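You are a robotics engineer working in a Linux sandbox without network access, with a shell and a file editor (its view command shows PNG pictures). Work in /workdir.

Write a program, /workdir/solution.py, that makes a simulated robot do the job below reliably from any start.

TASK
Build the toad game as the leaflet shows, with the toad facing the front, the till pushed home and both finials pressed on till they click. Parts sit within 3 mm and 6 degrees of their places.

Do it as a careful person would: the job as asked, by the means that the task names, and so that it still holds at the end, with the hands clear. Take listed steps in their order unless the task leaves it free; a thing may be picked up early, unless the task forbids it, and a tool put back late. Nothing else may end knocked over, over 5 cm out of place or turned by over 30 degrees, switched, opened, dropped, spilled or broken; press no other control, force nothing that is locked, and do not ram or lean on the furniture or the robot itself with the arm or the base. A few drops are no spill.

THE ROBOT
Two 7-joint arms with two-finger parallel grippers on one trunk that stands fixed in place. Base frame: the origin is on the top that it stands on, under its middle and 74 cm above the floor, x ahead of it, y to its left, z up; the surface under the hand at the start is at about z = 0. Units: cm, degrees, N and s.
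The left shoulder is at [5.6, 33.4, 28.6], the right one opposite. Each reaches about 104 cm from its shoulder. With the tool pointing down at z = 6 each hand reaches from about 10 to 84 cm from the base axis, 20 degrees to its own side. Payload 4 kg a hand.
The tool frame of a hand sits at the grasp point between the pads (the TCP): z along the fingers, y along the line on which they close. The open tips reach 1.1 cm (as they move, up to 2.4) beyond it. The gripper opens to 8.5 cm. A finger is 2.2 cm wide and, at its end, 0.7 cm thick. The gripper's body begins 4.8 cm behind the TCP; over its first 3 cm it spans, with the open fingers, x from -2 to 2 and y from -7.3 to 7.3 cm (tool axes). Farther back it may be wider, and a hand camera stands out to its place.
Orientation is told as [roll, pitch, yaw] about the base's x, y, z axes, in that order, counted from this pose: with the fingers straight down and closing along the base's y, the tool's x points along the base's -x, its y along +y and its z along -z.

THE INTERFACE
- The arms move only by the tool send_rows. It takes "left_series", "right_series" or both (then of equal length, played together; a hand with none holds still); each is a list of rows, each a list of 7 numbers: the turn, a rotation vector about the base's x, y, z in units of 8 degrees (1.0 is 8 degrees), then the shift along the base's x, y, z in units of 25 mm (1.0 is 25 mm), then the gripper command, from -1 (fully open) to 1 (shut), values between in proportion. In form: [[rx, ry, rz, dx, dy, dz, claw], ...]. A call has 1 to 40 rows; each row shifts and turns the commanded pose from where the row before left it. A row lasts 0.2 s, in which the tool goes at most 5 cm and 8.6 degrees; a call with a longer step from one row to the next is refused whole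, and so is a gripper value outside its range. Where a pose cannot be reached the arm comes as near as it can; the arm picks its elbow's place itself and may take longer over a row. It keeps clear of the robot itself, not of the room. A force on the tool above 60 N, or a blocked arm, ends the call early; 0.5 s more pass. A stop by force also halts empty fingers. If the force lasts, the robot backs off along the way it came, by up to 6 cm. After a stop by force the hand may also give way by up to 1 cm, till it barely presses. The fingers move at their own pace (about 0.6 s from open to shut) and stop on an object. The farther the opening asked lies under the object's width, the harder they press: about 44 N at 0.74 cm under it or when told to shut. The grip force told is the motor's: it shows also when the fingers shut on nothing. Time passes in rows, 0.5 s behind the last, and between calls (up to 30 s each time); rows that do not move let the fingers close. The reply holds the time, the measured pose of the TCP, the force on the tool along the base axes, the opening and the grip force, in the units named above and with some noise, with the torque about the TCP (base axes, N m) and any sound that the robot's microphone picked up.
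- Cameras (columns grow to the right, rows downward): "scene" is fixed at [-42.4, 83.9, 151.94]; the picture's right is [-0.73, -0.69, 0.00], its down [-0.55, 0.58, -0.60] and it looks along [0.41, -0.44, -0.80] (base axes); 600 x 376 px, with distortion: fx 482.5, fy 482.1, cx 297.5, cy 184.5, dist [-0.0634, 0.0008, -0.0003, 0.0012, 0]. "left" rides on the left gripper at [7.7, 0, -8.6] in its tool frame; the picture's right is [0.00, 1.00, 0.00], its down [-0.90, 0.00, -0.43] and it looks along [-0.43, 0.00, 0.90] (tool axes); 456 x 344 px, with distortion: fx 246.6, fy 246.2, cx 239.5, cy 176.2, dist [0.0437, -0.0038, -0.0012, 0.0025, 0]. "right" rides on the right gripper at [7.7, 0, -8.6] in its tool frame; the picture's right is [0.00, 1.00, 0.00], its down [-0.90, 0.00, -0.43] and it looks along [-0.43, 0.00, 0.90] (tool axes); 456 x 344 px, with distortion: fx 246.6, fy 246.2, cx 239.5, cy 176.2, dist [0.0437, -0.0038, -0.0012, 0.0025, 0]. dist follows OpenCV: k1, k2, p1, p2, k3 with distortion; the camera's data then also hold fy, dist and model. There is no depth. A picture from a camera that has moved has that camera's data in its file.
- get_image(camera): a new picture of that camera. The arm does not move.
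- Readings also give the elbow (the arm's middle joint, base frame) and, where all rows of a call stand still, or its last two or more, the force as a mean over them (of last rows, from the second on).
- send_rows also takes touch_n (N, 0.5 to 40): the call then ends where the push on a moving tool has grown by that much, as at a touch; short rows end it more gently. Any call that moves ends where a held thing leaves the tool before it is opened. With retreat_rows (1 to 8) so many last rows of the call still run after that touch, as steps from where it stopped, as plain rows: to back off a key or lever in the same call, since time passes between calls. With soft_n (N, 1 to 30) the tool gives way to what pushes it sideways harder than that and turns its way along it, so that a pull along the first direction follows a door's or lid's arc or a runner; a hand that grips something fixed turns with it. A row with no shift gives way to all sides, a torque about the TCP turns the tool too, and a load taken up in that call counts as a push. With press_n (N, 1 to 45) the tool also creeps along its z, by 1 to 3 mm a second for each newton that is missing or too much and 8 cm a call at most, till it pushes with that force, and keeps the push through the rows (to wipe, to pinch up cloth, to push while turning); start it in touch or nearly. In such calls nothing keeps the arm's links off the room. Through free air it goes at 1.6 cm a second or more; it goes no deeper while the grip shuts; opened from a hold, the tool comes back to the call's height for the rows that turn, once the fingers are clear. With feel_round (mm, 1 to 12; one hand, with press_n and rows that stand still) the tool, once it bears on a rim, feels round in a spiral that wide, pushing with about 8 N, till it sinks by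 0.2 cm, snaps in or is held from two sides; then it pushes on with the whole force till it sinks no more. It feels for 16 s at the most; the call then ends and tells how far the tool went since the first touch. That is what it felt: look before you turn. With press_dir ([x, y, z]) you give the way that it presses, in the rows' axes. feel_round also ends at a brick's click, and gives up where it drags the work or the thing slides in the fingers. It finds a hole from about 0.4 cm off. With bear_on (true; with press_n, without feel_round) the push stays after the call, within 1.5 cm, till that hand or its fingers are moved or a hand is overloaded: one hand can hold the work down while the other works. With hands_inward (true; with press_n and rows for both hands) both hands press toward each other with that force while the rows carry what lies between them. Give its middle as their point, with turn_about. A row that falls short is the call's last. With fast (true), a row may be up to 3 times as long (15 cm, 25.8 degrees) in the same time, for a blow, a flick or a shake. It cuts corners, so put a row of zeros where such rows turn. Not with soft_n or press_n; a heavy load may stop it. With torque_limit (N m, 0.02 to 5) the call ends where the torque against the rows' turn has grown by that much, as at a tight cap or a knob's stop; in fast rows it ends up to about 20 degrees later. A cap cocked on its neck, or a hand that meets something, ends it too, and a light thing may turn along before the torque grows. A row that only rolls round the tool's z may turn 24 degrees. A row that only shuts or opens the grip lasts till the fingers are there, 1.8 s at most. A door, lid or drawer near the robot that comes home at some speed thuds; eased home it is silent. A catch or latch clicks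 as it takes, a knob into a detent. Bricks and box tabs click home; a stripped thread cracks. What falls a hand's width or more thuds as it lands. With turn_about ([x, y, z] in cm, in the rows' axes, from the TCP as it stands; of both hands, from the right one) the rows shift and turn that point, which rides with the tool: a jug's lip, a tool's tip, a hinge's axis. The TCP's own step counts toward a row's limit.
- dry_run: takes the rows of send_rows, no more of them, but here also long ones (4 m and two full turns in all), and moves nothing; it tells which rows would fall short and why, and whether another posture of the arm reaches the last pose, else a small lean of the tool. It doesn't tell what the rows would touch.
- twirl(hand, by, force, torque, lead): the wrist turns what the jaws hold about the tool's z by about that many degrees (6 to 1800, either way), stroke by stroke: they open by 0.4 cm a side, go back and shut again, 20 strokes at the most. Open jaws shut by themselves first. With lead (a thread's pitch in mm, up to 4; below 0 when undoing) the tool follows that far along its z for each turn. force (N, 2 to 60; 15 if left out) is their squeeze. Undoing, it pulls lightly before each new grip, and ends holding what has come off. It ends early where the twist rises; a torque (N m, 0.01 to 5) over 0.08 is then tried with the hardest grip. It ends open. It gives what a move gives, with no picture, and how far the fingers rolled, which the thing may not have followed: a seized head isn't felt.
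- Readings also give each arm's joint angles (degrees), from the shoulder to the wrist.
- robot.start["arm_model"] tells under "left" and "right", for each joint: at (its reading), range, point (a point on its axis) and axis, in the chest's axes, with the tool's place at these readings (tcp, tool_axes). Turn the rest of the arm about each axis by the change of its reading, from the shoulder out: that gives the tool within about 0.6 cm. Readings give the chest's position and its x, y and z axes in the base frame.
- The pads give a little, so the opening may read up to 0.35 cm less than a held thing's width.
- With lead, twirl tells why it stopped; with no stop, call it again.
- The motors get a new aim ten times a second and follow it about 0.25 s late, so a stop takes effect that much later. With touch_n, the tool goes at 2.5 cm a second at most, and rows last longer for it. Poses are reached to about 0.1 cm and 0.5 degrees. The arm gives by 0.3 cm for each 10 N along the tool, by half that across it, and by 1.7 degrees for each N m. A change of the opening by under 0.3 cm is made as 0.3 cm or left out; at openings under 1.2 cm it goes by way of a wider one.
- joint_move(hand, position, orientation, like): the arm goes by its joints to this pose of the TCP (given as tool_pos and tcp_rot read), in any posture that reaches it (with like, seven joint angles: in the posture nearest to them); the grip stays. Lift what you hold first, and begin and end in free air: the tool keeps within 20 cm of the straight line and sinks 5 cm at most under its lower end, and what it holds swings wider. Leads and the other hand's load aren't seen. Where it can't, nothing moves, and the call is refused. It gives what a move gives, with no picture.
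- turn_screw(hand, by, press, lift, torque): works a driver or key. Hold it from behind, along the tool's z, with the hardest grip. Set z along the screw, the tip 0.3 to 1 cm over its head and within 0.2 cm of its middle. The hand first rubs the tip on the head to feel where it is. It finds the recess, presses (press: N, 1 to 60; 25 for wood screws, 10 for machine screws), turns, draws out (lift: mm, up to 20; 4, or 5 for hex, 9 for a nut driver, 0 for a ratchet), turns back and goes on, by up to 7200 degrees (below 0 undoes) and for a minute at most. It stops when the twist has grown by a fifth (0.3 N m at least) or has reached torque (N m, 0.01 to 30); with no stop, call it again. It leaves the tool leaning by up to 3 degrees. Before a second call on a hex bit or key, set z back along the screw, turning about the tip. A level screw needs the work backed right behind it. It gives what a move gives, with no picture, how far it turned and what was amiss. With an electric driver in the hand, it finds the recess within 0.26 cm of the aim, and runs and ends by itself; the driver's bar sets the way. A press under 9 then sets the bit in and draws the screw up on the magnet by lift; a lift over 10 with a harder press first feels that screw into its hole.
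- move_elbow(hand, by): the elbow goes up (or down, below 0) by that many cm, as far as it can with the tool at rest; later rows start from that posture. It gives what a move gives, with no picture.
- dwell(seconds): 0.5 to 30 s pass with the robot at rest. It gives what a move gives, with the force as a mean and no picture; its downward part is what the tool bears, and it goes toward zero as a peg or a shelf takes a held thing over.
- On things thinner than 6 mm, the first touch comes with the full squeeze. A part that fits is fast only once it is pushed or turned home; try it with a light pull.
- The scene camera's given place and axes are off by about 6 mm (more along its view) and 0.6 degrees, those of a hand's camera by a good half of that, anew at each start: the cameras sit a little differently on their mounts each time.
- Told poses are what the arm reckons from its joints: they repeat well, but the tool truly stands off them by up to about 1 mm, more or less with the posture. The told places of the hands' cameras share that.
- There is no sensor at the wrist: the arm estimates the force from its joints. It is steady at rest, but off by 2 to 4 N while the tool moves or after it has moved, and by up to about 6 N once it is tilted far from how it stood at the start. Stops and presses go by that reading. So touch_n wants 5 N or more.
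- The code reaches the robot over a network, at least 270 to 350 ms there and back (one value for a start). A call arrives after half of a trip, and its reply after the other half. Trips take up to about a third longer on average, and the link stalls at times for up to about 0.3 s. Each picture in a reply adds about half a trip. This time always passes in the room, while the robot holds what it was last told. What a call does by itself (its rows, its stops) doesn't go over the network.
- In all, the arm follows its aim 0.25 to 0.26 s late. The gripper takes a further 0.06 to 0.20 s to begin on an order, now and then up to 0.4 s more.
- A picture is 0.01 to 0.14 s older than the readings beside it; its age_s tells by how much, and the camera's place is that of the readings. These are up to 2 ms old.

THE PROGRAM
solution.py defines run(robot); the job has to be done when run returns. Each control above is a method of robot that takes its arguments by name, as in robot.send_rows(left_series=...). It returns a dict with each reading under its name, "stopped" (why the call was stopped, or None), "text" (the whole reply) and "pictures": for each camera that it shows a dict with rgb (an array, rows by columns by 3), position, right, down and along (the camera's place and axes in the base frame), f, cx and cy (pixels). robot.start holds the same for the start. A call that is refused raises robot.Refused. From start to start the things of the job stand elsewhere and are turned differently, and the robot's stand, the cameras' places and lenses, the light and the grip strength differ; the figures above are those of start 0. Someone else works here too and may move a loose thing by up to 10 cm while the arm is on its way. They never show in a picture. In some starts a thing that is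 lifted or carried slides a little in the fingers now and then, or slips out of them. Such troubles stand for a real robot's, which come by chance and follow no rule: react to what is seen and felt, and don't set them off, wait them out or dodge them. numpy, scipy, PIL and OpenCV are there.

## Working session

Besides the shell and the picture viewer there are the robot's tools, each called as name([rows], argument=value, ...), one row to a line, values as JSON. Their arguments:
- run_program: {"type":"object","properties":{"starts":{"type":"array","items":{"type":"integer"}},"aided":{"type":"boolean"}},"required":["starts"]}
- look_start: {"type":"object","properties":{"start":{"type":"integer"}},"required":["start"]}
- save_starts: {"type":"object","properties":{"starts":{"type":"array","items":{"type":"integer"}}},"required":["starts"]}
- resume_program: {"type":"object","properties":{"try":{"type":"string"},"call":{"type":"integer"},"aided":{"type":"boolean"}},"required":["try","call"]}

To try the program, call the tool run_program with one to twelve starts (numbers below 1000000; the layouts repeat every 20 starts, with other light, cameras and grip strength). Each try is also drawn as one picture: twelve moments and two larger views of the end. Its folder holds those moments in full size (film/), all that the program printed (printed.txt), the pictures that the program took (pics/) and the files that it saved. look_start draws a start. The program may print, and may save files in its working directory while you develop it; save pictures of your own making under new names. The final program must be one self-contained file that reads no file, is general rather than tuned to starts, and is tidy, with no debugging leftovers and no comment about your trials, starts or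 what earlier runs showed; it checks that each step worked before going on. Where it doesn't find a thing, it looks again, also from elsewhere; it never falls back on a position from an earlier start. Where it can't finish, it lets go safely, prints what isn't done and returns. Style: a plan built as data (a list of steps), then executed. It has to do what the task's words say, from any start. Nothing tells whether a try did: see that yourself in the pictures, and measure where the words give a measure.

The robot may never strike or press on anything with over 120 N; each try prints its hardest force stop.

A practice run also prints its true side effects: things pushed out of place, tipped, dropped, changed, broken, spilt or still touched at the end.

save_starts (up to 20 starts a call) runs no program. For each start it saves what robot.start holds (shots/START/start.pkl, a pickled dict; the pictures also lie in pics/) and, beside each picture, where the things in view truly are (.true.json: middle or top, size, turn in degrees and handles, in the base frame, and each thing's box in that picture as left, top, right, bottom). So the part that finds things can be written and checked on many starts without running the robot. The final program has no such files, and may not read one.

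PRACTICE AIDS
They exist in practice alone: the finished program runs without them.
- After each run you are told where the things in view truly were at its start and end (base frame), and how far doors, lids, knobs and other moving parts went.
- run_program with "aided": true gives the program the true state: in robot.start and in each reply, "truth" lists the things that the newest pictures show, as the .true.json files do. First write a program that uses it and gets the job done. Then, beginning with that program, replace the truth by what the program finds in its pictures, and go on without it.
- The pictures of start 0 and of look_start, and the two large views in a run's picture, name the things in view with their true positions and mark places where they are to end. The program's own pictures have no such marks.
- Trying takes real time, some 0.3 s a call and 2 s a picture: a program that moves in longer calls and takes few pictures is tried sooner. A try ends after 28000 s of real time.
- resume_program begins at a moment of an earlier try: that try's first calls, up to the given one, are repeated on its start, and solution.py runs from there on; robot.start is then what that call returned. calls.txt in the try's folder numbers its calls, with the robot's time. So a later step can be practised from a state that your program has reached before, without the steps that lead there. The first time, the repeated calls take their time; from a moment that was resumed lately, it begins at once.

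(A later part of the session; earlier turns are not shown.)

```bash
cd /workdir && cat src/m_plan.py src/c2_parts.py
```

```text
# ---------------------------------------------------------------------------
# Choosing grips and ways
# ---------------------------------------------------------------------------

# A way to take or leave a part: its pose and the fingers' opening there. It is
# left on the "table", in its "seat" or in the other "hand", which takes a twin of it by a grip.
Hold = namedtuple("Hold", "cost pose opening place twin grip", defaults=["table", None, None])
Carry = namedtuple("Carry", "cost arm part grip source")
Drag = namedtuple("Drag", "cost arm way landing")
LIFTS = (0.4, 1.5, 3, 6, 10)
OVER_GAME = 24      # a height at which the hand is over the game
CLEAR_HEIGHT = 34   # and one at which it is over everything with any part
FARTHEST = 32       # how far a hand goes over to the other's side if it must
STEEPEST = 56       # the most that the hand leans near the table
AJAR = 0.8          # how far from home the till is let go
GAP = 0.35          # between a part and the cabinet when they are lined up
SPREAD = 3.0        # the fingers' opening when they drag a wall
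MOST_STRAIN = 12


def cheapest(options):
    return min(filter(None, options), key=lambda option: option.cost, default=None)


def hands(tools, gap):
    return [Body(shape, tool) for tool in tools for shape in gripper_shapes(round(gap, 1))]


def room(tools, gap, obstacles, enough=0.6):
    """How far the hand stays from the table and the obstacles at these poses; its body needs more."""
    least = enough
    for shape, margin in zip(gripper_shapes(round(gap, 1)), (0, 0.35)):
        bodies = [Body(shape, tool) for tool in tools]
        least = min(least, clearance(bodies, obstacles, enough + margin) - margin,
                    min(lowest(*body) for body in bodies) - margin)
    return least


def way_out(tool):
    """The steepest direction in which the open fingers leave a part without pushing it."""
    return unit(Z - tool[2, 1] * tool[:3, 1])


def pinches(shape, pose):
    """Rough grips from above for a part that lies any way: wherever the pads would meet it at opposite points.

    A small part turns to suit the fingers, so for it slanting and shallow grips count too, as a last resort.
    """
    tilts, leans, most_doubt = ([0], (0, -25, 25), 0) if shape in WALLS else ((0, -20, 20), range(-42, 43, 14), 8)
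    points, centres = apply(pose, shape.skin), (apply(pose, shape.middle), crown(shape, pose) - 0.4 * Z)
    axes = [(turn(Z, yaw) @ turn(X, tilt))[:3, 1] for yaw in range(0, 360, 15) for tilt in tilts]
    axes += [*pose[:3, :3].T, *-pose[:3, :3].T]
    for centre, axis, lean, side, depth in itertools.product(centres, axes, leans, (0, -0.9, 0.9), (1, 0.2)):
        level = turn(Z, heading(axis) - 90)
        tips = shift(centre) @ align(level[:3, 1], axis) @ level @ turn(Y, lean) @ DOWN @ shift(side, 0, depth)
        local = apply(inv(tips), points)
        local = local[(np.abs(local[:, 0]) < 1) & (local[:, 2] < 0)]
        if len(local) and 2 * EMPTY < (width := np.ptp(local[:, 1])) < OPEN - 0.5:
            near, far = (local[way * local[:, 1] > np.max(way * local[:, 1]) - 0.06, ::2] for way in (-1, 1))
            slant, bite = length(near[:, None] - far).min() / width, -max(near[:, 1].min(), far[:, 1].min())
            doubt = 10 * max(0, slant - 0.15) + 25 * max(0, 0.3 - bite)
            if doubt <= most_doubt:
                tool = tips @ shift(0, local[:, 1].max() - width / 2, -fingertip(width))
                yield Grip(inv(pose) @ tool, width, (8 + doubt if doubt else 3) + width + abs(side) - depth, True)


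class Planner:
    """Finds how a part gets to its seat: straight, or set down or handed over on the way.

    It remembers what it has worked out, so it serves for one state of the scene only.
    """

    def __init__(self, scene, arms, part, step, cabinet):
        self.arms, self.part, self.step, self.cabinet, self.misses = arms, part, step, cabinet, scene.misses
        self.around = scene.bodies(part, scene.furnishing["cabinet"], *scene.fitted.values()) + [Body(STAND, SAME)]
        self.obstacles = self.around + [Body(shape, cabinet @ place) for shape, place in scene.game()]
        self.known = {}

    def remembered(self, work, *arguments):
        key = work.__name__, *(item.round(2).tobytes() if isinstance(item, np.ndarray) else item for item in arguments)
            self.known[key] = work(*arguments)

    def hold(self, arm, pose, grip):
        """How the hand takes or leaves the part at this pose, from above; None if it can't."""
        tool = pose @ grip.tool
        lean = slope(-tool[:3, 2])
        if lean > STEEPEST or room([tool], grip.width, self.obstacles) < 0.06:
            return None
        way = [shift(lift * way_out(tool)) @ tool for lift in LIFTS]
        for play in 0.8, 0.5, 0.3, 0.15:
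            opening = min(grip.width + 2 * play, OPEN)
            free = room(way, opening, self.obstacles + [Body(self.part.shape, pose)])
            if free > min(0.5 * play, 0.25) and room([tool], opening, self.obstacles) > 0.04:
                cost = max(arm.strain(tool), arm.strain(raised(tool, OVER_GAME))) + (lean / 40) ** 2 + 0.3 / free
                cost += sum(1 + (other is arm) for other, miss in self.misses if within(tool, miss, 1, 20))
                return Hold(cost + 2 * abs(tool[2, 1]), pose, opening) if cost < MOST_STRAIN else None
        return None

    def seating(self, arm, grip):
        """The best way to bring the part, so held, into its seat."""
        def option(seat):
            if self.part.shape is not TILL:
                hold = self.hold(arm, self.cabinet @ seat, grip)
                return hold and hold._replace(place="seat")
            way = [self.cabinet @ shift(np.add(self.step.gates[0], (0, y, 0))) @ seat for y in (-GAP, 1, 3, 6 - AJAR)]
            first, last = self.hold(arm, way[0], grip), self.hold(arm, way[-1], grip)
            free = clearance([Body(TILL, pose) for pose in way], self.around, 1)
            if first and last and free > 0.2:
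                return Hold(max(first.cost, last.cost) + 0.3 / free, self.cabinet @ seat, last.opening, "seat")
            return None

        return None if grip.rough else cheapest(option(self.step.seat @ twin) for twin in self.part.kind.twins)

    def can_seat(self):
        return any(self.onward(arm, grip, 1) for arm in self.arms for grip in self.part.kind.grips)

    def spots(self, arm):
        """Free places on an arm's side of the table, the roomy and near ones first."""
        places = np.array(list(itertools.product(range(15, 56, 4), arm.outward * np.arange(-12, 61, 4), [0.0])))
        free = np.min([shape.distance(apply(inv(pose), places + 0.4 * Z)) for shape, pose in self.obstacles], 0)
        feet = np.vstack([apply(pose, shape.corners)[:, :2] for shape, pose in self.obstacles])
        sides = ConvexHull(feet).equations      # the table reaches at least as far as the things on it
        free = np.minimum(free, 4 - np.max(places[:, :2] @ sides[:, :2].T + sides[:, 2], axis=1))
        free -= min(self.part.shape.radius, 6)
        merit = np.minimum(free, 6) - 0.12 * length(places - self.part.middle) - 0.2 * np.abs(places[:, 0] - 39)
        chosen = []
        for index in np.argsort(-merit):
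            if free[index] > 0 and all(length(places[index] - place) > 9 for place in chosen):
                chosen.append(places[index])
        return chosen[:4]

    def layings(self, arm, grip, rotation):
        """Ways to set the part down so turned, each with the pose in which it then comes to rest."""
        kind, rest = self.part.kind, resting(self.part.shape, rotation)
        back = -(rest @ grip.tool)[:3, 2]
        rock = np.clip(slope(back) - 42, 0, kind.steady if slope(rest[:3, 2]) < 1 else 0)
        rocked = shift(0, 0, 0.1) @ resting(kind.shape, turn(unit(np.cross(back, Z)), rock) @ rotation)
        for spot in self.remembered(self.spots, arm) if slope(back) - rock < STEEPEST else []:
            places = [shift(spot) @ turn(Z, angle) for angle in range(0, 360, 45)]
            options = [(self.hold(arm, place @ rocked, grip), place @ rest) for place in places
                       if clearance([Body(kind.shape, place @ rest)], self.obstacles, 1.1) > 1]
            yield from sorted((option for option in options if option[0]), key=lambda option: option[0].cost)

    def staging(self, arm, grip, carries):
        """Where to set down the part, so held, to get it to its seat in so many more carries."""
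        best = None
        for rotation, _ in self.part.kind.rests:
            for hold, landing in itertools.islice(self.layings(arm, grip, rotation), 10):
                if carry := self.remembered(self.carry, landing, carries):
                    best = cheapest([best, hold._replace(cost=hold.cost + carry.cost / 2)])
                    if carry.cost < 3 * carries:
                        break
            if best:
                break
        return best

    def riddance(self, arm, grip):
        """Where to set down the part at all: as it can lie, or else as it hangs from the hand."""
        for rotation, _ in self.part.kind.rests:
            for hold, _ in self.layings(arm, grip, rotation):
                return hold
        hanging, opening = resting(self.part.shape, DOWN @ inv(grip.tool)), min(grip.width + 1.6, OPEN)
        poses = [shift(spot) @ turn(Z, yaw) @ hanging for spot in self.spots(arm) for yaw in range(0, 360, 45)]
        costs = [arm.strain(pose @ grip.tool) - 10 * clearance(hands([pose @ grip.tool], opening), self.obstacles, 1)
                 for pose in poses]
        return cheapest(Hold(cost, pose, opening) for cost, pose in zip(costs, poses))

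    def handover(self, giver, grip):
        """Where to hold out the part so that the other hand takes it by a grip that serves for the seat."""
        taker, opening, options = giver.other, 4.0, []
        giving = hands([grip.tool @ shift(0, 0, -back) for back in (0, 4, 8)], min(grip.width + 1.6, OPEN))
        for wanted, twin in itertools.product(self.part.kind.grips, self.part.kind.twins):
            tool = twin @ wanted.tool
            taking = hands([tool @ shift(0, 0, -back) for back in (0, 4, 8)], opening)
            if not options and self.onward(taker, wanted, 1) and clearance(taking, giving, 2.1) > 2:
                spread = align(tool[:3, 2] - grip.tool[:3, 2], giver.outward * Y)
                for y, roll in itertools.product((-20, 0, 20), range(0, 360, 45)):
                    pose = shift(38, y, 26) @ turn(Y, roll) @ spread @ shift(-self.part.shape.middle)
                    bodies = [Body(shape, pose @ place) for shape, place in [*giving, *taking, (self.part.shape, SAME)]]
                    if min(lowest(*body) for body in bodies) > 5 and clearance(bodies, self.obstacles, 3.1) > 3:
                        cost = giver.strain(pose @ grip.tool) + taker.strain(pose @ tool) + pose[2, :3] @ tool[:3, 2]
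                        options.append(Hold(cost + 4, pose, opening, "hand", twin, wanted))
        return cheapest(option for option in options if option.cost < MOST_STRAIN)

    def onward(self, arm, grip, carries):
        """Where the part, so held, is to go next to be in its seat after so many carries."""
        key = arm, grip.tool.round(2).tobytes(), grip.rough, carries
            self.known[key] = self.seating(arm, grip) if carries == 1 else self.staging(arm, grip, carries - 1)
            if carries == 2 and self.part.shape.radius > 8 and not self.known[key]:
                self.known[key] = self.handover(arm, grip)

    def carry(self, pose, carries):
        """The first of so many carries that take the part from this pose to its seat, or None."""
        takings, best = [], None
        for arm, grip in itertools.product(self.arms, self.part.kind.grips):
            if arm.outward * pose[1, 3] > -15 and (carries > 1 or self.onward(arm, grip, 1)):
                hold = cheapest(self.hold(arm, pose @ twin, grip) for twin in self.part.kind.twins)
                takings += [Carry(hold.cost + grip.effort + arm.parked, arm, self.part, grip, hold)] if hold else []
        for taking in sorted(takings, key=lambda taking: taking.cost):
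            if (not best or carries == 1) and (target := self.onward(taking.arm, taking.grip, carries)):
                best = cheapest([best, taking._replace(cost=taking.cost + target.cost)])
        return best

    def salvage(self):
        """Any way to pick the part up, if only to set it down in the open."""
        kind, pose, best = self.part.kind, self.part.pose, None
        takings = [(pose @ twin, grip) for twin in kind.twins for grip in kind.grips]
        takings += [(pose, grip) for grip in pinches(*self.part)]
        arms = [arm for arm in self.arms if arm.outward * pose[1, 3] > -FARTHEST]
        for (twin, grip), arm in itertools.product(sorted(takings, key=lambda taking: taking[1].effort), arms):
            if (not best or grip.effort < best.cost) and (hold := self.hold(arm, twin, grip)):
                best = cheapest([best, Carry(hold.cost + grip.effort, arm, self.part, grip, hold)])
        return best

    def slides(self):
        """Ways along which the part can be slid, as lists of motions, the shortest first."""
        (shape, pose), middle = self.part, self.part.middle
        lifted = shift(0, 0, 0.3) @ pose
        overlap = min(clearance([Body(shape, lifted)], self.obstacles, 1), 0) - 0.1
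        queue, motions = [(0, [(0, 0, 0)])], {}
        while queue and len(motions) < 12000:
            distance, places = heapq.heappop(queue)
            x, y, angle = place = places[-1]
            if place not in motions:
                motions[place] = shift(x, y, 0) @ about(middle, turn(Z, 6 * angle))
                if clearance([Body(shape, motions[place] @ lifted)], self.obstacles, 0.1) > overlap:
                    yield [motions[place] for place in places]
                    for step in itertools.product((-1, 0, 1), repeat=3):
                        heapq.heappush(queue, (distance + length(step), places + [tuple(np.add(place, step))]))

    def dragging(self):
        """How two fingertips, pressed on a fallen wall, slide it to the nearest place where it can be gripped."""
        def strain(arm, *tools):
            return max(arm.strain(tool) if arm.outward * tool[1, 3] > 2 - FARTHEST else np.inf for tool in tools)

        def open_to_hand(tool):
            return (clearance(hands([tool], OPEN), self.obstacles, 1.1) > 1
                    and min(strain(arm, tool) for arm in self.arms) < MOST_STRAIN / 2)

        (shape, pose), middle, kind = self.part, self.part.middle, self.part.kind
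        up = pose[:3, 1] * np.sign(pose[2, 1])
        if shape not in WALLS or slope(up) > 35:
            return None
        flat = shift(*middle[:2], 0) @ resting(shape, align(up, Z) @ pose)
        takers = [flat @ twin @ grip.tool for twin in kind.twins for grip in kind.grips]
        takers = [tool for tool in takers if slope(-tool[:3, 2]) < 10]
        pressers = [shift(middle + along * pose[:3, 0] + (0.4 + fingertip(SPREAD)) * Z)
                    @ turn(Z, heading(pose[:3, 0]) + roll) @ DOWN for along in (0, -3, 3) for roll in range(0, 360, 90)]
        pressers = [(arm, tool) for tool in pressers for arm in self.arms if strain(arm, tool) < MOST_STRAIN
                    and room([shift(lift * Z) @ tool for lift in LIFTS], SPREAD, self.obstacles) > 0.2]
        for way in self.slides() if pressers else []:
            if (clearance([Body(shape, way[-1] @ flat)], self.obstacles, 0.1) > 0
                    and any(open_to_hand(way[-1] @ tool) for tool in takers)):
                drags = [Drag(strain(arm, tool, way[-1] @ tool) + length(tool[:2, 3] - middle[:2]) / 2,
                              arm, [motion @ tool for motion in way], way[-1] @ flat) for arm, tool in pressers]
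                if drag := cheapest(drag for drag in drags
                                    if drag.cost < MOST_STRAIN and room(drag.way, SPREAD, self.obstacles) > 0.2):
                    return drag
        return None
def toad_shape():
    head = apply(shift(0, -0.7, 4.6) @ turn(X, -25), ball((0, 0, 0), (1.3, 1.3, 0.5)))
    return Shape(0.2, brass=[box((-1.8, 1.8), (-1.8, 1.8), (0, 1.4)), ball((0, 0.55, 2.7), (1.5, 1.5, 1.25)),
                             ball((0, -0.95, 3.35), (1.4, 1.35, 0.33)), head,
                             *both_sides(ball((0.82, -0.1, 5.05), 0.32), ball((1.35, 0.8, 2), (0.45, 1, 0.58)),
                                         rod((1.3, -1.3, 1.4), (1.1, -0.8, 3), 0.28, 6))],
                 grey=[ball((0, -0.6, 3.9), (1.1, 1.1, 0.5))])


def mill_shape():
    blade = box((-1.68, 1.68), (-1.45, 1.45), (-0.1, 0.1))
    return Shape(0.2, brass=[rod((-2.7, 0, 0), (2.7, 0, 0), 0.23), apply(turn(X, 45), blade),
                             apply(turn(X, -45), blade)])


def bridge_shape():
    spokes = [np.array([np.cos(a), np.sin(a)]) for a in np.radians(np.arange(0, 181, 30))]
    arch = [slab([radius * spoke + (0, 1.7) for spoke in pair for radius in (1.5, 2.1)], 0.7)
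            for pair in zip(spokes, spokes[1:])]
    return Shape(0.2, brass=both_sides(box((1.5, 2.1), (-0.7, 0.7), (0, 1.7))) + arch)


def finial_shape():
    return Shape(0.2, brass=[lathe([(1.2, 0), (1.2, 1.1)], 24), lathe([(0.55, 1.1), (0.55, 1.8)], 12),
                             ball((0, 0, 2.35), 0.9, 20)])


def till_shape():
    frame = [box((-5, 5), (0, 6), (0, 0.3)), box((-5, 5), (5.6, 6), (0.3, 2.3)), box((-5, 5), (0, 0.4), (0.3, 2.3)),
             *both_sides(box((4.6, 5), (0.4, 5.6), (0.3, 2.3)), box((1.5, 1.85), (0.4, 5.6), (0.3, 2.3)))]
    plate = [box((-5.6, 5.6), (-0.6, 0), zs) for zs in ((0, 2.29), (2.29, 3))]
    front = mark("red", [(-5.6, -0.6, 0), (5.6, -0.6, 0), (5.6, -0.6, 3), (-5.6, -0.6, 3)])
    return Shape(0.3, [front], wood=frame, red=plate, brass=[box((-0.8, 0.8), (-2.6, -0.6), (0.9, 2.1))])


def back_wall_shape():
    top = [(x, 8.3 - 0.65 * (x / 9.4) ** 2) for x in np.linspace(-9.4, 9.4, 9)]
    return Shape(0.4, red=[slab(top + [(9.4, 0), (-9.4, 0)], 0.4)])


def side_wall_shape():
    return Shape(0.4, red=[slab([(-7.4, 0), (7.4, 0), (7.4, 7.6), (5, 7.6), (-7.4, 2.85)], 0.4)])


TOAD, MILL, BRIDGE, FINIAL, TILL = toad_shape(), mill_shape(), bridge_shape(), finial_shape(), till_shape()
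WALLS = BACK_WALL, SIDE_WALL = back_wall_shape(), side_wall_shape()
BOARD = Shape(0.6, tray=[box((-10, 10), (-11.5, 11.5), (0, 0.8)), box((-10, 10), (10.85, 11.5), (0.8, 2)),
                         *[rod((x, 8.5, 0.8), (x, 8.5, 1.5), 0.25, 6) for x in (2.5, 7)]])
RACK = Shape(0.6, tray=[box((-11, 11), (-8.5, 8.5), (0, 0.8)),
                        *both_sides(*[box((3.2, 5.8), (y + 0.45 * side, y + 0.9 * side), (0.8, 2.2))
                                      for y in (-5.5, 0, 5.5) for side in (-1, 1)])])
LEAFLET = Shape(1.5, paper=[apply(turn(Z, 90), slab([(-9.65, 0), (9.65, 26.5), (9.65, 0)], 21))])
STAND = Shape(1.5, black=[lathe([(4.5, 0), (4.5, 8)]), box((-9, 5), (-2.6, 2.6), (6, 9)),
                          rod((0, 0, 8), (-5, 0, 60), 2.5),
                          *[lathe([(5.6, 0), (5.6, 35)]) + (6, y, 0) for y in (-33, 33)]])


def resting(shape, rotation):
    """The pose in which a shape, so turned, stands on z = 0 with its middle over the origin."""
    middle = apply(rotation, shape.middle)
    return shift(-middle[0], -middle[1], -apply(rotation, shape.corners)[:, 2].min()) @ rotation


# A rough grip serves to set a part down or to hand it over, never to bring it into its seat.
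Grip = namedtuple("Grip", "tool width effort rough")


def grips(pinch, across, width, bite, leans=(0,), rolls=(0, 180), effort=0.0, rough=False):
    """Tool poses in a part's frame. The pads close on the pinch point; their tips pass it by the bite."""
    tools = [shift(pinch) @ turn(across, lean) @ align(Y, across) @ DOWN @ turn(Z, roll)
             for lean in leans for roll in rolls]
    return [Grip(tool @ shift(0, 0, bite - fingertip(width)), width, effort, rough) for tool in tools]


def rough_grips(pinch, across, width, bite, leans, effort=1.0):
    return grips(pinch, across, width, bite, leans, effort=effort, rough=True)


def wall_grips(shape, x, z):
    """Grips by the faces: off the middle, so that the hand's camera sees the nearer end; and rough ones all round."""
    found = grips((x, 0, z), Y, 0.8, 1.2, rolls=[180]) + grips((x, 0, z + 0.8), Y, 0.8, 1.2, rolls=[180], effort=1)
    for lean in range(0, 360, 45):
        outside = shape.middle + 20 * turn(Y, lean)[:3, 2]
        depth = 20 * shape.entry(outside, shape.middle[None])[0][0] + 1.2
        found += rough_grips(outside - depth * turn(Y, lean)[:3, 2], Y, 0.8, 0.8, [lean], 2)
    return found


STEEP = [lean for lean in range(-165, 181, 15) if abs(lean) > 15]
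TOAD_GRIPS = [
    *grips((0, 0, 1.4), X, 3.6, 0.62, (0, -15, 15)),
    *rough_grips((0, 0, 1.4), X, 3.6, 0.4, STEEP),
    *rough_grips((1.2, 0, 1.3), Y, 3.6, 0.45, (45, 90, 135)),
    *rough_grips((-1.2, 0, 1.3), Y, 3.6, 0.45, (-45, -90, -135))]
MILL_GRIPS = [
    *grips((0, 0, 0), X, 5.4, 0.85),
    *grips((0, 0, 0), X, 5.4, 0.6, (0, -15, 15), effort=0.5),
    *grips((0, 0, 0), Y, 2.2, 0.3, effort=2),
    *rough_grips((0, 0, 0), X, 5.4, 0.4, (30, 45, 60)),
    *rough_grips((0.6, 0, 0.4), Y, 2.2, 0.3, (45, 90))]
BRIDGE_GRIPS = [
    *grips((0, 0, 3.4), Y, 1.4, 1.2, (0, -15, 15)),
    *grips((0, 0, 3.4), Y, 1.4, 0.3, effort=1.5),
    *grips((0, 0, 1.3), X, 4.2, 0.4, (0, -15, 15), effort=2),
    *rough_grips((0, 0.45, 1.1), X, 4.2, 0.25, (-38, -45, -52, -135)),
    *rough_grips((0, 0, 1.1), X, 4.2, 0.5, (-90, 180)),
    *rough_grips((1.8, 0, 1.9), Y, 1.4, 0.6, (45, 90, 135)),
    *rough_grips((0, 0, 1.9), Z, 3.8, 0.5, [180], effort=2)]
BACK_WALL_GRIPS = [
    *wall_grips(BACK_WALL, 3.8, 4),
    *rough_grips((8.3, 0, 3.96), Z, 7.92, 0.3, (0, 180))]
SIDE_WALL_GRIPS = [
    *wall_grips(SIDE_WALL, 1.6, 4),
    *rough_grips((-6.3, 0, 1.84), Z, 3.68, 0.3, (0, 180)),
    *rough_grips((6.2, 0, 3.8), Z, 7.6, 0.3, (0, 180))]
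FINIAL_GRIPS = [
    *grips((0, 0, 0.65), X, 2.4, 0.45),
    *rough_grips((0, 0, 0.8), X, 2.4, 0.4, (-58, -65)),
    *rough_grips((0, 0, 0.8), X, 2.4, 0.4, (-30, -73, -100, -140), effort=3),
    *rough_grips((0, 0, 1.63), Z, 3.25, 0.3, [180], effort=3),
    *rough_grips((0, 1, 0.55), Z, 1.1, 0.2, [180], effort=3)]
TILL_GRIPS = [
    *grips((0, -2.3, 1.5), X, 1.6, 0.65, (0, -8, 12), rolls=[0]),
    *rough_grips((0, 3, 2), X, 3.7, 0.5, range(-30, 31, 15)),
    *rough_grips((0, -1.9, 1.5), X, 1.6, 0.4, (0, 45, 90, 135, 180), effort=2),
    *rough_grips((0, -1.9, 1.5), Z, 1.2, 0.4, (-45, 0, 45), effort=2),
    *rough_grips((3.4, 2.7, 1.3), Y, 6.6, 0.3, (0, 45, 90, 180), effort=3),
    *rough_grips((-3.4, 2.7, 1.3), Y, 6.6, 0.3, (0, -45, -90, 180), effort=3)]


@dataclass(eq=False)
class Kind:
    name: str
    shape: Shape
    colours: list                       # the colours by which it is found
    rests: tuple = ((SAME, 360),)       # the ways it can lie, upright first, each with its range of headings
    grips: tuple = ()
    twins: tuple = (SAME,)              # the turns that leave it the same
    count: int = 1
    steady: float = 0                   # the tilt from which it rocks back upright
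    tops: tuple = ()                    # where it is pressed down, each with how far its height there may be off


TRAYS, FACING_READER = ("board", "rack"), turn(Z, -95)
FURNISHING = {kind.name: kind for kind in [
    Kind("cabinet", CABINET, ["cream", "dark", "green"]), Kind("board", BOARD, ["tray"], [(SAME, 180)]),
    Kind("rack", RACK, ["tray"], [(SAME, 180)]), Kind("leaflet", LEAFLET, ["paper"], [(FACING_READER, 20)])]}
KINDS = {kind.name: kind for kind in [
    Kind("toad", TOAD, ["brass"], [(turn(*tilt), 360) for tilt in ((X, 0), (X, -85), (X, 80), (Y, 96), (Y, -96))],
         TOAD_GRIPS, steady=10),
    Kind("mill", MILL, ["brass"], [(SAME, 180)], MILL_GRIPS,
         twins=[turn(X, angle) @ half for angle in range(0, 360, 90) for half in (SAME, HALF_TURN)]),
    Kind("bridge", BRIDGE, ["brass"], [(SAME, 180), (turn(X, 90), 360)], BRIDGE_GRIPS, [SAME, HALF_TURN], count=2),
    Kind("back wall", BACK_WALL, ["red"], [(SAME, 180), (turn(X, 90), 360)], BACK_WALL_GRIPS, [SAME, HALF_TURN],
         tops=[((0, 0, 8.3), 0.3)]),
    Kind("side wall", SIDE_WALL, ["red"], [(turn(X, tilt), 360) for tilt in (0, 90, -90)], SIDE_WALL_GRIPS, count=2,
         tops=[((5, 0, 7.6), 0.3), ((-2, 0, 4.92), 0.6)]),
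    Kind("finial", FINIAL, ["brass"], [(SAME, 1), (turn(X, 101), 360)], FINIAL_GRIPS,
         twins=[turn(Z, angle) for angle in range(0, 360, 30)], count=2, steady=20, tops=[((0, 0, 3.25), 0.3)]),
    Kind("till", TILL, ["red", "brass"], [(turn(X, tilt), 360) for tilt in (0, -90, 173.5)], TILL_GRIPS)]}


# ---------------------------------------------------------------------------
# The plan, in the leaflet's order
# ---------------------------------------------------------------------------

# seat:   the part's place in the cabinet's frame
# insert: how the hand brings it there
# finish: what is left to do once the hand has let go
# gates:  where, counted from the seat, it enters a socket, a groove or an opening
# beside: a shift that sets a small part on the rim instead, to feel how deep it lies in the fingers
Step = namedtuple("Step", "name kind seat insert finish gates beside", defaults=[None])
SOCKET, PIN, SIDE_GROOVES = [(0, 0, 0.6)], [(0, 0, 0.8)], [(0, -0.25, 8), (0, 0, 3)]
LENGTHWISE = turn(Z, 90)
PLAN = [
    Step("toad", KINDS["toad"], shift(0, 2.6, 6.4), "set in", "check facing", SOCKET, (0.6, 0.6, 0)),
    Step("mill", KINDS["mill"], shift(0, -4.6, 8.8), "set in", None, [(0, 0, 1.03)], (0, 0.58, 0)),
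    Step("left bridge", KINDS["bridge"], shift(-6, -4.2, 6.4), "set in", None, SOCKET, (0, 0.6, 0)),
    Step("right bridge", KINDS["bridge"], shift(6, -4.2, 6.4), "set in", None, SOCKET, (0, 0.6, 0)),
    Step("back wall", KINDS["back wall"], shift(0, 7.9, DECK), "slide down", "press down", [(0, 0, 8)]),
    Step("left wall", KINDS["side wall"], shift(-9.9, 0, DECK) @ LENGTHWISE, "slide down", "press down", SIDE_GROOVES),
    Step("right wall", KINDS["side wall"], shift(9.9, 0, DECK) @ LENGTHWISE, "slide down", "press down", SIDE_GROOVES),
    Step("left finial", KINDS["finial"], shift(-9.9, 7.9, POST_TOP), "set in", "click on", PIN, (0, 0.6, 0)),
    Step("right finial", KINDS["finial"], shift(9.9, 7.9, POST_TOP), "set in", "click on", PIN, (0, 0.6, 0)),
    Step("till", KINDS["till"], shift(0, -9, 1.5), "slide in", "push home", [(0, -6, 0.2)])]
```

```bash
cd /workdir && cat src/e_scene.py src/z_dev.py
```

```text
# ---------------------------------------------------------------------------
# What is on the table
# ---------------------------------------------------------------------------

class Thing:
    """A part or a piece of the furnishing, and where it was last seen. It is level if it lies in one of its rests."""

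    def __init__(self, kind, pose, level=True):
        self.kind, self.shape, self.pose, self.level, self.lost = kind, kind.shape, pose, level, False

    def __iter__(self):
        return iter((self.shape, self.pose))

    @property
    def middle(self):
        return apply(self.pose, self.shape.middle)


class Fitted(Thing):
    """A part in its seat: it goes where the cabinet goes. It isn't fast while it still needs a push."""

    def __init__(self, kind, seat, cabinet, fast=True):
        self.kind, self.shape, self.seat, self.cabinet, self.fast = kind, kind.shape, seat, cabinet, fast

    @property
    def pose(self):
        return self.cabinet.pose @ self.seat


def solids_of(bodies, above=-np.inf, colours=()):
    """The solids that may hide a thing, since they reach above some height, or pass for it by their colour."""
    return [patch for patch in patches(bodies)
            if patch.normal is None and (patch.points[:, 2].max() > above or patch.colour in colours)]


def best_match(evidence, group, poses, colours, span):
    return max((evidence.match(group, pose, colours, span) for pose in poses), key=lambda match: match.score)


def sharpen(kind, group, match, views, solids, turns):
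    """Searches finely round a rough match."""
    radius = kind.shape.radius
    for span in (0.3 * radius, 0.1 * radius):
        middle = apply(match.pose, kind.shape.middle)
        evidence = Evidence(views, solids, middle, 2 * radius, min(0.25, radius / 22))
        poses = [about(middle, turn(Z, angle)) @ match.pose for angle in turns]
        match, turns = best_match(evidence, group, poses, kind.colours, span), np.divide(turns, 3)
    return match


def resting_poses(kind, views, solids, place):
    """For each way in which a part can rest, the few headings near a place that explain the most pixels."""
    group, radius = [Body(kind.shape, SAME)], kind.shape.radius
    for rotation, period in kind.rests:
        rest = resting(kind.shape, rotation)
        evidence = Evidence(views, solids, place + apply(rest, kind.shape.middle), 2.5 * radius + 2, radius / 12)
        matches = [evidence.match(group, shift(place) @ turn(Z, angle) @ rest, kind.colours, 2 + radius / 4)
                   for angle in range(0, period, 15)]
        scores = np.array([match.score for match in matches])
        peaks = scores >= np.maximum(np.maximum(np.roll(scores, 1), np.roll(scores, -1)), 0.8 * scores.max())
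        for index in sorted(np.flatnonzero(peaks), key=lambda index: -scores[index])[:3]:
            if matches[index].share > 0.1:
                yield sharpen(kind, group, matches[index], views, solids, (-10, -5, 0, 5, 10)).pose


def tumbled_poses(kind, views, solids, place):
    """Poses near a place, turned any way and at any height, that explain its pixels; bred from random ones."""
    shape, random = kind.shape, np.random.default_rng(0)
    levels = [Evidence(views, solids, place + height * Z, shape.radius + 2, 0.3) for height in np.arange(0.5, 9, 0.5)]
    middle = max(levels, key=lambda level: level.agreed(kind.colours[0]).sum()).middle
    evidence = Evidence(views, solids, middle, 2.5 * shape.radius + 2, shape.radius / 16)

    def matched(pose, span):
        return evidence.match([Body(shape, SAME)], raised_clear(shape, pose, place[2]), kind.colours, span)

    turns = Rotation.random(500, random_state=random).as_rotvec(degrees=True)
    found = [matched(shift(middle) @ turn(vector) @ shift(-shape.middle), 2 + shape.radius / 4) for vector in turns]
    for count, spread in (32, 12), (16, 7), (10, 4), (8, 2):
        found = sorted(found, key=lambda match: -match.score)[:count]
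        for number, _ in itertools.product(range(count), range(15)):
            change = spread * random.normal(size=6) * (0, 0, shape.radius / 60, 1, 1, 1)
            trial = matched(nudged(Body(shape, found[number].pose), change), 0.2 * shape.radius)
            found[number] = max(found[number], trial, key=lambda match: match.score)
    return [match.pose for match in found if match.share > 0.2]


def raised_clear(shape, pose, ground):
    return shift(0, 0, max(0, ground - lowest(shape, pose))) @ pose


def grounded(shape, pose, others):
    """Pictures tell a height badly: this lets a body down, or up, onto what lies just under it."""
    poses = [shift(0, 0, lift) @ pose for lift in np.arange(-1, 1.01, 0.05)]
    free = np.array([min(clearance([Body(shape, pose)], others, 0.1), lowest(shape, pose)) for pose in poses])
    first = np.argmax(free > min(free[-1], 0) - 0.04)
    return poses[first] if first else pose


Guess = namedtuple("Guess", "merit support part")


class Scene:
    """The furnishing, the loose parts and the parts already fitted to the cabinet."""

    def __init__(self):
        self.furnishing, self.loose, self.fitted = {}, [], {}
        self.misses = []

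    @contextmanager
    def attempt(self, arm, tool):
        """Keeps a hand's pose on record unless all goes well there, so that other ways are tried next."""
        self.misses.append((arm, tool))
        yield
        self.misses.pop()

    @property
    def cabinet(self):
        return self.furnishing["cabinet"].pose

    def game(self):
        """The cabinet and what is fitted to it, in the cabinet's frame."""
        return [Body(CABINET, SAME)] + [Body(part.shape, part.seat) for part in self.fitted.values()]

    def bodies(self, *without):
        things = [*self.furnishing.values(), *self.loose, *self.fitted.values()]
        return [Body(*thing) for thing in things if thing not in without]

    def ground(self, point):
        """Height of what a part would stand on here."""
        tops = [0.0]
        for name, top in ("board", 0.8), ("rack", 0.8), ("cabinet", DECK):
            if name in self.furnishing:
                shape, pose = self.furnishing[name]
                if np.all(np.abs(apply(inv(pose), point)[:2]) < shape.corners.max(0)[:2]):
                    tops.append(top)
        return max(tops)

    def missing(self):
        known = [part.kind.name for part in [*self.loose, *self.fitted.values()]]
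        return [kind for name, kind in KINDS.items() if known.count(name) < kind.count]

    def agreement(self, thing, views, span=0.5):
        """How well the views bear out that a thing is still where it was."""
        radius = thing.shape.radius
        others = solids_of(self.bodies(thing), lowest(*thing) + 1, thing.kind.colours)
        evidence = Evidence(views, others, thing.middle, 2 * radius, min(0.25, radius / 22))
        return evidence.match([Body(thing.shape, SAME)], thing.pose, thing.kind.colours, span)

    def gone(self, thing, views):
        """Whether the views show its place, and there neither its colour nor its edges."""
        match = self.agreement(thing, views)
        return match.seen > 0.5 and match.share < 0 and match.share + 2 * settle(
            thing, views, (0.15, 0.15, 0.05, 0, 0, 3), self.bodies(thing), (3, 1.5))[1].support < 0

    def offsets(self, views):
        """How far to the side of its seat the views show each fitted part, in the cabinet's frame."""
        def placing(number, index, values):
            errors, shifts = values[:6 * len(views)].reshape(-1, 6), values[6 * len(views):].reshape(-1, 2)
            return shown(views[number], errors[number]) @ self.cabinet @ shift(*shifts[index], 0) @ game[index].pose

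        game, things = self.game(), [self.furnishing["cabinet"], *self.fitted.values()]
        sightings = [Sighting(thing.shape, view, partial(placing, number, index), view.hand + self.bodies(thing))
                     for number, view in enumerate(views) for index, thing in enumerate(things)]
        found = measure(sightings, [0.15] * 6 * len(views) + [0, 0] + [0.25, 0.25] * len(self.fitted))
        return dict(zip(self.fitted, found.values[6 * len(views) + 2:].reshape(-1, 2)))

    def seat_part(self, name, part, seat, fast):
        self.loose.remove(part)
        self.fitted[name] = Fitted(part.kind, seat, self.furnishing["cabinet"], fast)

    def unseat(self, name):
        part = self.fitted.pop(name)
        self.loose.append(Thing(part.kind, part.pose))
        self.loose[-1].lost = True

    def find_furnishing(self, kind, views):
        """Searches the whole table for the cabinet, a tray or the leaflet; gives the score of the find, or 0."""
        if kind.shape is CABINET:
            group, solids = self.game(), solids_of(self.loose, DECK)
            if any(part.shape in WALLS for part in self.fitted.values()):       # the walls tint the deck
                kind = replace(kind, colours=["red", "brass", "dark", "green"])
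        else:
            group = [Body(kind.shape, SAME)]
            solids = solids_of(self.bodies(self.furnishing.get(kind.name)), 2.5, kind.colours)
        x = 58 if kind.shape is LEAFLET else 33
        evidence = Evidence(views, solids, (x, 0, kind.shape.middle[2]), (50, 80), 0.7)
        poses = [shift(x, 0, 0) @ turn(Z, angle) @ rest for rest, span in kind.rests for angle in range(0, span, 10)]
        match = best_match(evidence, group, poses, kind.colours, (20, 50))
        flips = [match, match._replace(pose=match.pose @ HALF_TURN)][:1 + (kind.shape is CABINET)]
        match = max((sharpen(kind, group, flip, views, solids, (-6, -3, 0, 3, 6)) for flip in flips),
                    key=lambda flip: flip.score)
        if match.share < 0.05 or match.seen < 0.3:
            return 0
        rim_near = kind.shape is BOARD and match.pose[0, 1] < 0
        thing = self.furnishing.setdefault(kind.name, Thing(kind, SAME))
        thing.pose, thing.lost = match.pose @ HALF_TURN if rim_near else match.pose, False
        return match.score

    def find_trays(self, views):
        """The two trays look alike, so each gets the first choice once, and the better outcome counts."""
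        others, outcomes = {name: thing for name, thing in self.furnishing.items() if name not in TRAYS}, []
        for names in itertools.permutations(TRAYS):
            self.furnishing = dict(others)
            outcomes.append((sum(self.find_furnishing(FURNISHING[name], views) for name in names), self.furnishing))
        self.furnishing = max(outcomes, key=lambda outcome: outcome[0])[1]

    def revise(self, kind, views):
        """Searches anew for a tray or the leaflet that isn't known, or whose place shows without its edges."""
        thing = self.furnishing.get(kind.name)
        if not thing:
            self.find_furnishing(kind, views)
        elif self.agreement(thing, views).seen > 0.6:
            support = self.refine(thing, views)
            before = thing.pose
            if support < 0.55 and self.find_furnishing(kind, views) and self.refine(thing, views) < support + 0.2:
                thing.pose = before

    def find_parts(self, views, around, fallen=False):
        """Searches round a place for the parts whose whereabouts aren't known, the best fits first.

        Parts that have fallen may also lie in their seats, or aslant on other things.
        """
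        for colour in "red", "brass":
            while wanted := [kind for kind in self.missing() if kind.colours[0] == colour]:
                spots = self.spots(views, colour, around)[:2 * len(wanted) + 3]
                guesses = self.guesses(resting_poses, wanted, views, spots)
                guesses += [self.guess(part, views) for part in self.in_seats() if fallen and part.kind in wanted]
                if fallen and not any(guess.support > 0.7 and guess.merit > 0 for guess in guesses):
                    guesses += self.guesses(tumbled_poses, wanted, views, spots[:2])
                count = len(self.loose)
                for merit, _, part in sorted(guesses, key=lambda guess: -guess.merit):
                    if part.kind in self.missing() and self.guess(part, views).merit > 0.6 * merit > 0:
                        self.loose.append(part)
                if len(self.loose) == count:
                    break

    def in_seats(self):
        """Parts as they would lie in the seats that count as empty; walls may also have caught on the way down."""
        return [Thing(step.kind, self.cabinet @ shift(0, 0, rise) @ step.seat, not rise) for step in PLAN
                for rise in ((0, 2) if step.kind.shape in WALLS else (0,)) if step.name not in self.fitted]

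    def guesses(self, poses, kinds, views, spots):
        parts = [Thing(kind, pose, poses is resting_poses) for spot in spots for kind in kinds
                 for pose in poses(kind, views, *spot)]
        return [self.guess(part, views) for part in parts if clearance([part], [Body(CABINET, self.cabinet)], 0) > -0.6]

    def guess(self, part, views):
        """Rates a part's pose by the pixels that it explains and by how well its edges fit."""
        support = self.refine(part, views) - (0 if part.level else 0.08)
        match = self.agreement(part, views)
        free = clearance([part], [*self.loose, *self.fitted.values()], 0.1) > -0.45
        likely = free and match.seen > 0.5 and support > 0.2 and support + match.share > 0.72
        return Guess(match.score * support * likely, support, part)

    def spots(self, views, colour, around):
        """Places with pixels of a colour that nothing known explains, each with the solids that may hide it."""
        found = []
        for level in 0, DECK:
            solids = solids_of(self.bodies(), level + 1, [colour]) + solids_of(self.loose)
            for place in Evidence(views, solids, (*around[:2], level + 2), 22, 0.25).blobs(colour, 1):
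                if abs(self.ground(place) - level) < 1:
                    found.append((solids, np.r_[place[:2], self.ground(place)]))
        return found

    def refine(self, thing, views):
        """Brings a thing's pose in line with its edges; gives how well they support it."""
        others, starts = self.bodies(thing), [(thing.pose, 0)]
        if not thing.level and len(views) > 1:
            afloat = settle(thing, views, (0.4, 0.4, 0.4, 8, 8, 8), others)[0]
            starts = [(grounded(thing.shape, afloat, others), 0), (afloat, 0.1)]
        fits = [(*settle(Body(thing.shape, pose), views, (0.4, 0.4, 0, 0, 0, 10), others), doubt)
                for pose, doubt in starts]
        thing.pose, found, doubt = max(fits, key=lambda fit: fit[1].support - fit[2])
        return found.support - doubt
# ======================= DEV ONLY =======================
import pickle, time, traceback, sys
DEV = dict(n=0, truth=[], clock=0, calls=0, text='')
LOG = open('log.txt', 'w', buffering=1)
class Budget(BaseException): pass
def fmt(v, d=2): return '[' + ' '.join(f'{x:.{d}f}' for x in np.ravel(v)) + ']'
def caller(k=2):
    f = sys._getframe(k); names = []
    while f and len(names) < 2:
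        if f.f_code.co_name not in ('play', 'glide', 'go', 'move', 'wrapped', '<listcomp>', '<lambda>', 'dev_play', 'dev_look', 'dev_measure', 'settle', 'fit'): names.append(f.f_code.co_name)
        f = f.f_back
    return '<'.join(names)
def log(*a): _print(f"{DEV['clock']:.0f}#{DEV['calls']}", *a, file=LOG)
_print = print
def print(*a): log('SAY', *a); _print(f"{DEV['clock']:.0f}", *a)
class Spy:
    def __init__(s, r): s.r = r; s.start = r.start; s.Refused = r.Refused; DEV['keys'] = set(r.start); DEV['t0'] = r.start['clock']
    def __getattr__(s, n):
        def f(**k):
            DEV['calls'] += 1
            if DEV['clock'] - DEV['t0'] > MAX_CLOCK or DEV['n'] > MAX_LOOKS: raise Budget()
            if n == 'joint_move': log('try JM', k['hand'], fmt(k['position'], 0))
            d = getattr(s.r, n)(**k); DEV['clock'] = d.get('clock', DEV['clock']); DEV['reply'] = d; DEV['text'] = d.get('text', '')
            if n == 'get_image': DEV['truth'] = d.get('truth', [])
            if n == 'joint_move': log('JOINT_MOVE', k['hand'], fmt(k['position'], 0), fmt(k['like'], 0))
            return d
        return f
MAX_CLOCK, MAX_LOOKS = 3000, 380
_play, _look, _measure, _run = Arm.play, Arm.look, measure, run
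def dev_play(s, poses, **o):
    try: ok = _play(s, poses, **o)
    finally:
        extra = [l[:160] for l in DEV['text'].split('\n') if l.split(':')[0] not in DEV['keys'] and 'joints allow' not in l and 'mean force' not in l and 'changed by as much' not in l and l.strip()]
        log(s.side[0], caller(), len(poses), *[f'{k}={v}' for k, v in o.items() if k != 'touch_n'], fmt(s.tool[:3, 3]), 'e', fmt((poses[-1] - s.tool)[:3, 3]), f'{apart(s.tool, poses[-1])[1]:.1f}', 'F', fmt(s.force, 0), 'g', s.gap,
            *(['q', fmt(s.angles, 0)] if 'transit' in caller() else []), 'TOUCH' if s.stopped and 'changed by' in s.stopped else '', *extra)
    return ok
def truth_of(s):
    t = [t for t in DEV['truth'] if s.part and s.part.kind.name in t['name'].replace('toad game', '')]
    if not t: return ''
    t = min(t, key=lambda t: length(s.part.middle - t['centre']))
    return f"true-est {fmt(s.tool[:3, :3].T @ (t['centre'] - s.part.middle))} tilt {t['tilt']}/{slope(s.part.pose[:3, 2]):.1f} yaw {t['yaw']}/{heading(s.part.pose[:3, 0]):.1f}"
def dev_look(s):
    v = _look(s); DEV['n'] += 1; v.number = DEV['n']; p = DEV['reply']['pictures'][s.side]; B = DEV['builder']
    pickle.dump(dict(picture=p, reading=s.tool, side=s.side, gap=s.gap, mount=s.camera.mount, error=s.camera.error, cream=s.camera.cream, truth=DEV['truth'], where=caller(), calls=DEV['calls'],
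                     things=[(t.kind.name, t.pose) for t in [*B.scene.furnishing.values(), *B.scene.loose]], fitted=[(n, t.kind.name, t.seat) for n, t in B.scene.fitted.items()],
                     held=s.part and (s.part.kind.name, s.grip.tool, s.grip.width)), open(f"v{DEV['n']:03d}.pkl", 'wb'))
    log('LOOK', DEV['n'], s.side[0], caller(), truth_of(s))
    return v
def dev_measure(sightings, *a, **k):
    f = _measure(sightings, *a, **k); DEV['found'] = f; shape = sightings[0].shape
    name = [n for n, kind in {**FURNISHING, **KINDS}.items() if kind.shape is shape][0]
    if not any(n in caller() for n in ('follow', 'guess', 'gone')): log('   measure', name, caller(), fmt(f.values[:15] if len(f.values) > 6 else f.values[f.doubts > 0]), f'sup {f.support:.2f}')
    return f
Arm.play, Arm.look, measure = dev_play, dev_look, dev_measure
def wrap(cls, name, say):
    old = getattr(cls, name)
    def wrapped(s, *a, **k):
        t = time.process_time(); r = old(s, *a, **k); m = say(s, a, r)
        if m is not None: log('  ', name, m, f'({time.process_time() - t:.1f}s)' if time.process_time() - t > 1 else '')
        return r
    setattr(cls, name, wrapped)
def spied(f):
    def g(shape, view, held, pads, blockers):
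        t = time.process_time(); r = f(shape, view, held, pads, blockers); DEV['held'] = (r[1], time.process_time() - t); return r
    return g
follow_wall, follow_till = spied(follow_wall), spied(follow_till)
_track = Workshop.track_part
def dev_track(s, arm, *a, **k):
    g = arm.grip.tool
    try: _track(s, arm, *a, **k)
    finally:
        m = arm.part.shape.middle
        log('   held', arm.part.kind.name, 'moved', fmt(apply(inv(arm.grip.tool), m) - apply(inv(g), m)), fmt(rotvec(inv(arm.grip.tool) @ g), 1), f"sup {DEV['held'][0]:.2f}", truth_of(arm))
Workshop.track_part = dev_track
def save_state(s, a, r):
    sc = s.scene
    pickle.dump(dict(arms={m.side: (m.offset, m.camera.mount, m.camera.error, m.camera.cream, m.parked) for m in s.arms},
                     things=[(t.kind.name, t.pose) for t in [*sc.furnishing.values(), *sc.loose]], fitted=[(n, t.kind.name, t.seat) for n, t in sc.fitted.items()]), open(f"state{DEV['calls']}.pkl", 'wb'))
    return f'======== {a[0].name} {a[0].name in sc.fitted}'
wrap(Builder, 'advance', save_state)
RESUME = None
ONLY = []
if ONLY: PLAN[:] = [s for s in PLAN if s.name in ONLY]
def restore(s):
    d = pickle.load(open(RESUME, 'rb')); sc = s.scene
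    for m in s.arms:
        m.offset, m.camera.mount, m.camera.error, m.camera.cream, m.parked = d['arms'][m.side]; m.read(s.robot.start)
    for k, T in d['things']:
        if k in FURNISHING: sc.furnishing[k] = Thing(FURNISHING[k], T)
        else: sc.loose.append(Thing(KINDS[k], T))
    sc.fitted = {n: Fitted(KINDS[k], T, sc.furnishing['cabinet']) for n, k, T in d['fitted']}
    sc.fitted[d['fitted'][-1][0]].fast = not [p for p in PLAN if p.name == d['fitted'][-1][0]][0].finish
    s.surveyed = True
if RESUME: Workshop.survey = restore
wrap(Scene, 'offsets', lambda s, a, r: ' '.join(f'{k}{fmt(v)}' for k, v in r.items()))
_pick = Builder.pick_up
def dev_pick(s, c):
    log('PICK', c.part.kind.name, c.arm.side, 'g', [i for i, g in enumerate(c.part.kind.grips) if g is c.grip], c.grip.width, 'rough' * c.grip.rough, f'cost {c.cost:.1f} open {c.source.opening:.1f}', fmt(c.part.middle, 1), 'level' * c.part.level, f'lean {slope(-(c.source.pose @ c.grip.tool)[:3, 2]):.0f}')
    _pick(s, c)
    if c.part.kind.name == 'toad' and DEV.get('flip'):
        log('DROP flip', DEV['flip']); c.arm.grip = c.arm.grip._replace(tool=turn(Z, DEV.pop('flip')) @ c.arm.grip.tool)
Builder.pick_up = dev_pick
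wrap(Planner, 'dragging', lambda s, a, r: f'DROP drag {r and (r.arm.side, fmt(r.way[0][:3, 3], 1), fmt(r.way[-1][:3, 3], 1), round(apart(r.way[0], r.way[-1])[1]))}')
wrap(Planner, 'salvage', lambda s, a, r: f'DROP salvage {r and (r.arm.side, round(r.cost, 1))}')
wrap(Builder, 'short_by', lambda s, a, r: f'{r.mean():.2f} {r.min():.2f} {r.max():.2f}')
wrap(Scene, 'gone', lambda s, a, r: f'{a[0].kind.name} {r} {fmt(s.agreement(*a)[1:3])}' if r or s.agreement(*a).share < .4 and s.agreement(*a).seen > .5 else None)
wrap(Scene, 'find_parts', lambda s, a, r: ' '.join(f'{p.kind.name}{fmt(p.middle, 1)}/{slope(p.pose[:3, 2]):.0f}' for p in s.loose))
wrap(Scene, 'find_furnishing', lambda s, a, r: f'{a[0].name} {r and fmt(s.furnishing[a[0].name].middle, 1)}')
_explore = Workshop.explore
def dev_explore(s, point, *a, **k):
    known = [p for p in s.scene.loose if not p.lost]; n = DEV['n']; t = time.process_time()
    _explore(s, point, *a, **k)
    if k.get('thorough'):
        log('EXPLORED views', n + 1, DEV['n'], f'{time.process_time() - t:.0f}s')
        for p in s.scene.loose:
            if p not in known:
                T = [t for t in DEV['truth'] if p.kind.name in t['name'].replace('toad game', '')]
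                log('FOUND', p.kind.name, fmt(p.middle, 1), f'tilt {slope(p.pose[:3, 2]):.0f}', 'level' * p.level, 'true', [(t['centre'], t['tilt'], t['yaw']) for t in sorted(T, key=lambda t: length(p.middle - t['centre']))[:1]])
Workshop.explore = dev_explore
DROPS = {}
_transit = Workshop.transit
def dev_transit(s, arm, goal):
    name = arm.part and arm.part.kind.name
    if DROPS.get(name) and caller() .split('<')[0] in ('set_in', 'slide_down', 'slide_in'):
        share = DROPS[name].pop(0)
        if isinstance(share, str):
            sc = s.scene; rng = DEV['rng']; obs = sc.bodies(arm.part) + [Body(STAND, SAME)]; game = [Body(a, sc.cabinet @ b) for a, b in sc.game()]; best = None
            for _ in range(4000):
                q = apply(sc.cabinet, np.r_[rng.uniform(-1, 1, 2) * ((15, 13) if share == 'side' else (8.5, 6.5)), 0]); g = sc.ground(q)
                if (g == DECK) != (share == 'deck') or arm.outward * q[1] < -15: continue
                if share == 'deck' and np.abs(apply(inv(sc.cabinet), q)[0]) < 5 and apply(inv(sc.cabinet), q)[1] < 3.5: continue
                h = rng.uniform(0.4, 2.5 if share == 'side' else 7)
                R = turn(turn(Z, rng.uniform(0, 360))[:3, 0], rng.uniform(0, 50)) @ turn(Z, rng.uniform(0, 360)) @ DOWN
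                P = shift(q[0], q[1], g + h) @ resting(arm.part.shape, R @ inv(arm.grip.tool)); T = P @ arm.grip.tool
                c = clearance([Body(arm.part.shape, P)], game, 1)
                if c < 0.3 or share == 'side' and c > 0.6 or clearance([Body(arm.part.shape, P)], obs, 1) < 0.3: continue
                if room([shift(0, 0, l) @ T for l in (0, 3, 6, 10)], arm.gap + 1, obs) < 0.35 or arm.strain(T) > 3 or arm.strain(raised(T, 26)) > 3: continue
                if not best or h < best[0]: best = h, T
                if share == 'side' or h < 3: break
            if best:
                _transit(s, arm, best[1]); part = arm.part; log('DROP', share, name, fmt(apply(inv(sc.cabinet), part.middle), 1)); arm.part = None; arm.set_fingers(arm.gap + 1.0); part.lost = True
                arm.move(12 * Z, 1.5)
                raise Setback('dev drop')
        elif share is not None:
            path, _ = arm.swing(goal); h = s.crossing_height(arm, path)
            if share: 
                path = [raised(p, h) for p in path]; arm.play(between(arm.sent, path[0], 3.5) + path[:max(1, int(share * len(path)))])
            log('DROP', name, fmt(arm.part.middle, 1)); part = arm.part; arm.part = None; arm.set_fingers(arm.gap + 1.0); part.lost = True
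            raise Setback('dev drop')
    _transit(s, arm, goal)
Workshop.transit = dev_transit
_init = Workshop.__init__
def dev_init(s, robot):
    if RESUME: robot.start = {**robot.start, 'pictures': {c: robot.r.get_image(camera=c)['pictures'][c] for c in ('left', 'right')}}
    DEV['builder'] = s; _init(s, robot)
    if NEAR_TEST:
        DEV['rng'] = rng = np.random.default_rng(int(abs(robot.start['left_tool_pos'][0] * 1000 + robot.start['right_tool_pos'][1] * 100)))
        DROPS[str(rng.choice(['toad', 'mill', 'bridge', 'bridge']))] = ['side']; DROPS['finial'] = ['side', None, 'deck']
    if DROP_TEST:
        rng = np.random.default_rng(int(abs(robot.start['left_tool_pos'][0] * 1000 + robot.start['right_tool_pos'][1] * 100)))
        for n in DROP_TEST: DROPS.setdefault(str(rng.choice(n)), []).append(rng.choice([0, 0.01, 0.2, 0.4, 0.6]))
        DEV['flip'] = int(rng.choice([0, 0, 90, 180]))
DROP_TEST, NEAR_TEST = [], True
Workshop.__init__ = dev_init
def run(robot):
    try: _run(Spy(robot))
    except BaseException: print(traceback.format_exc()[-900:])
    log('END')
```

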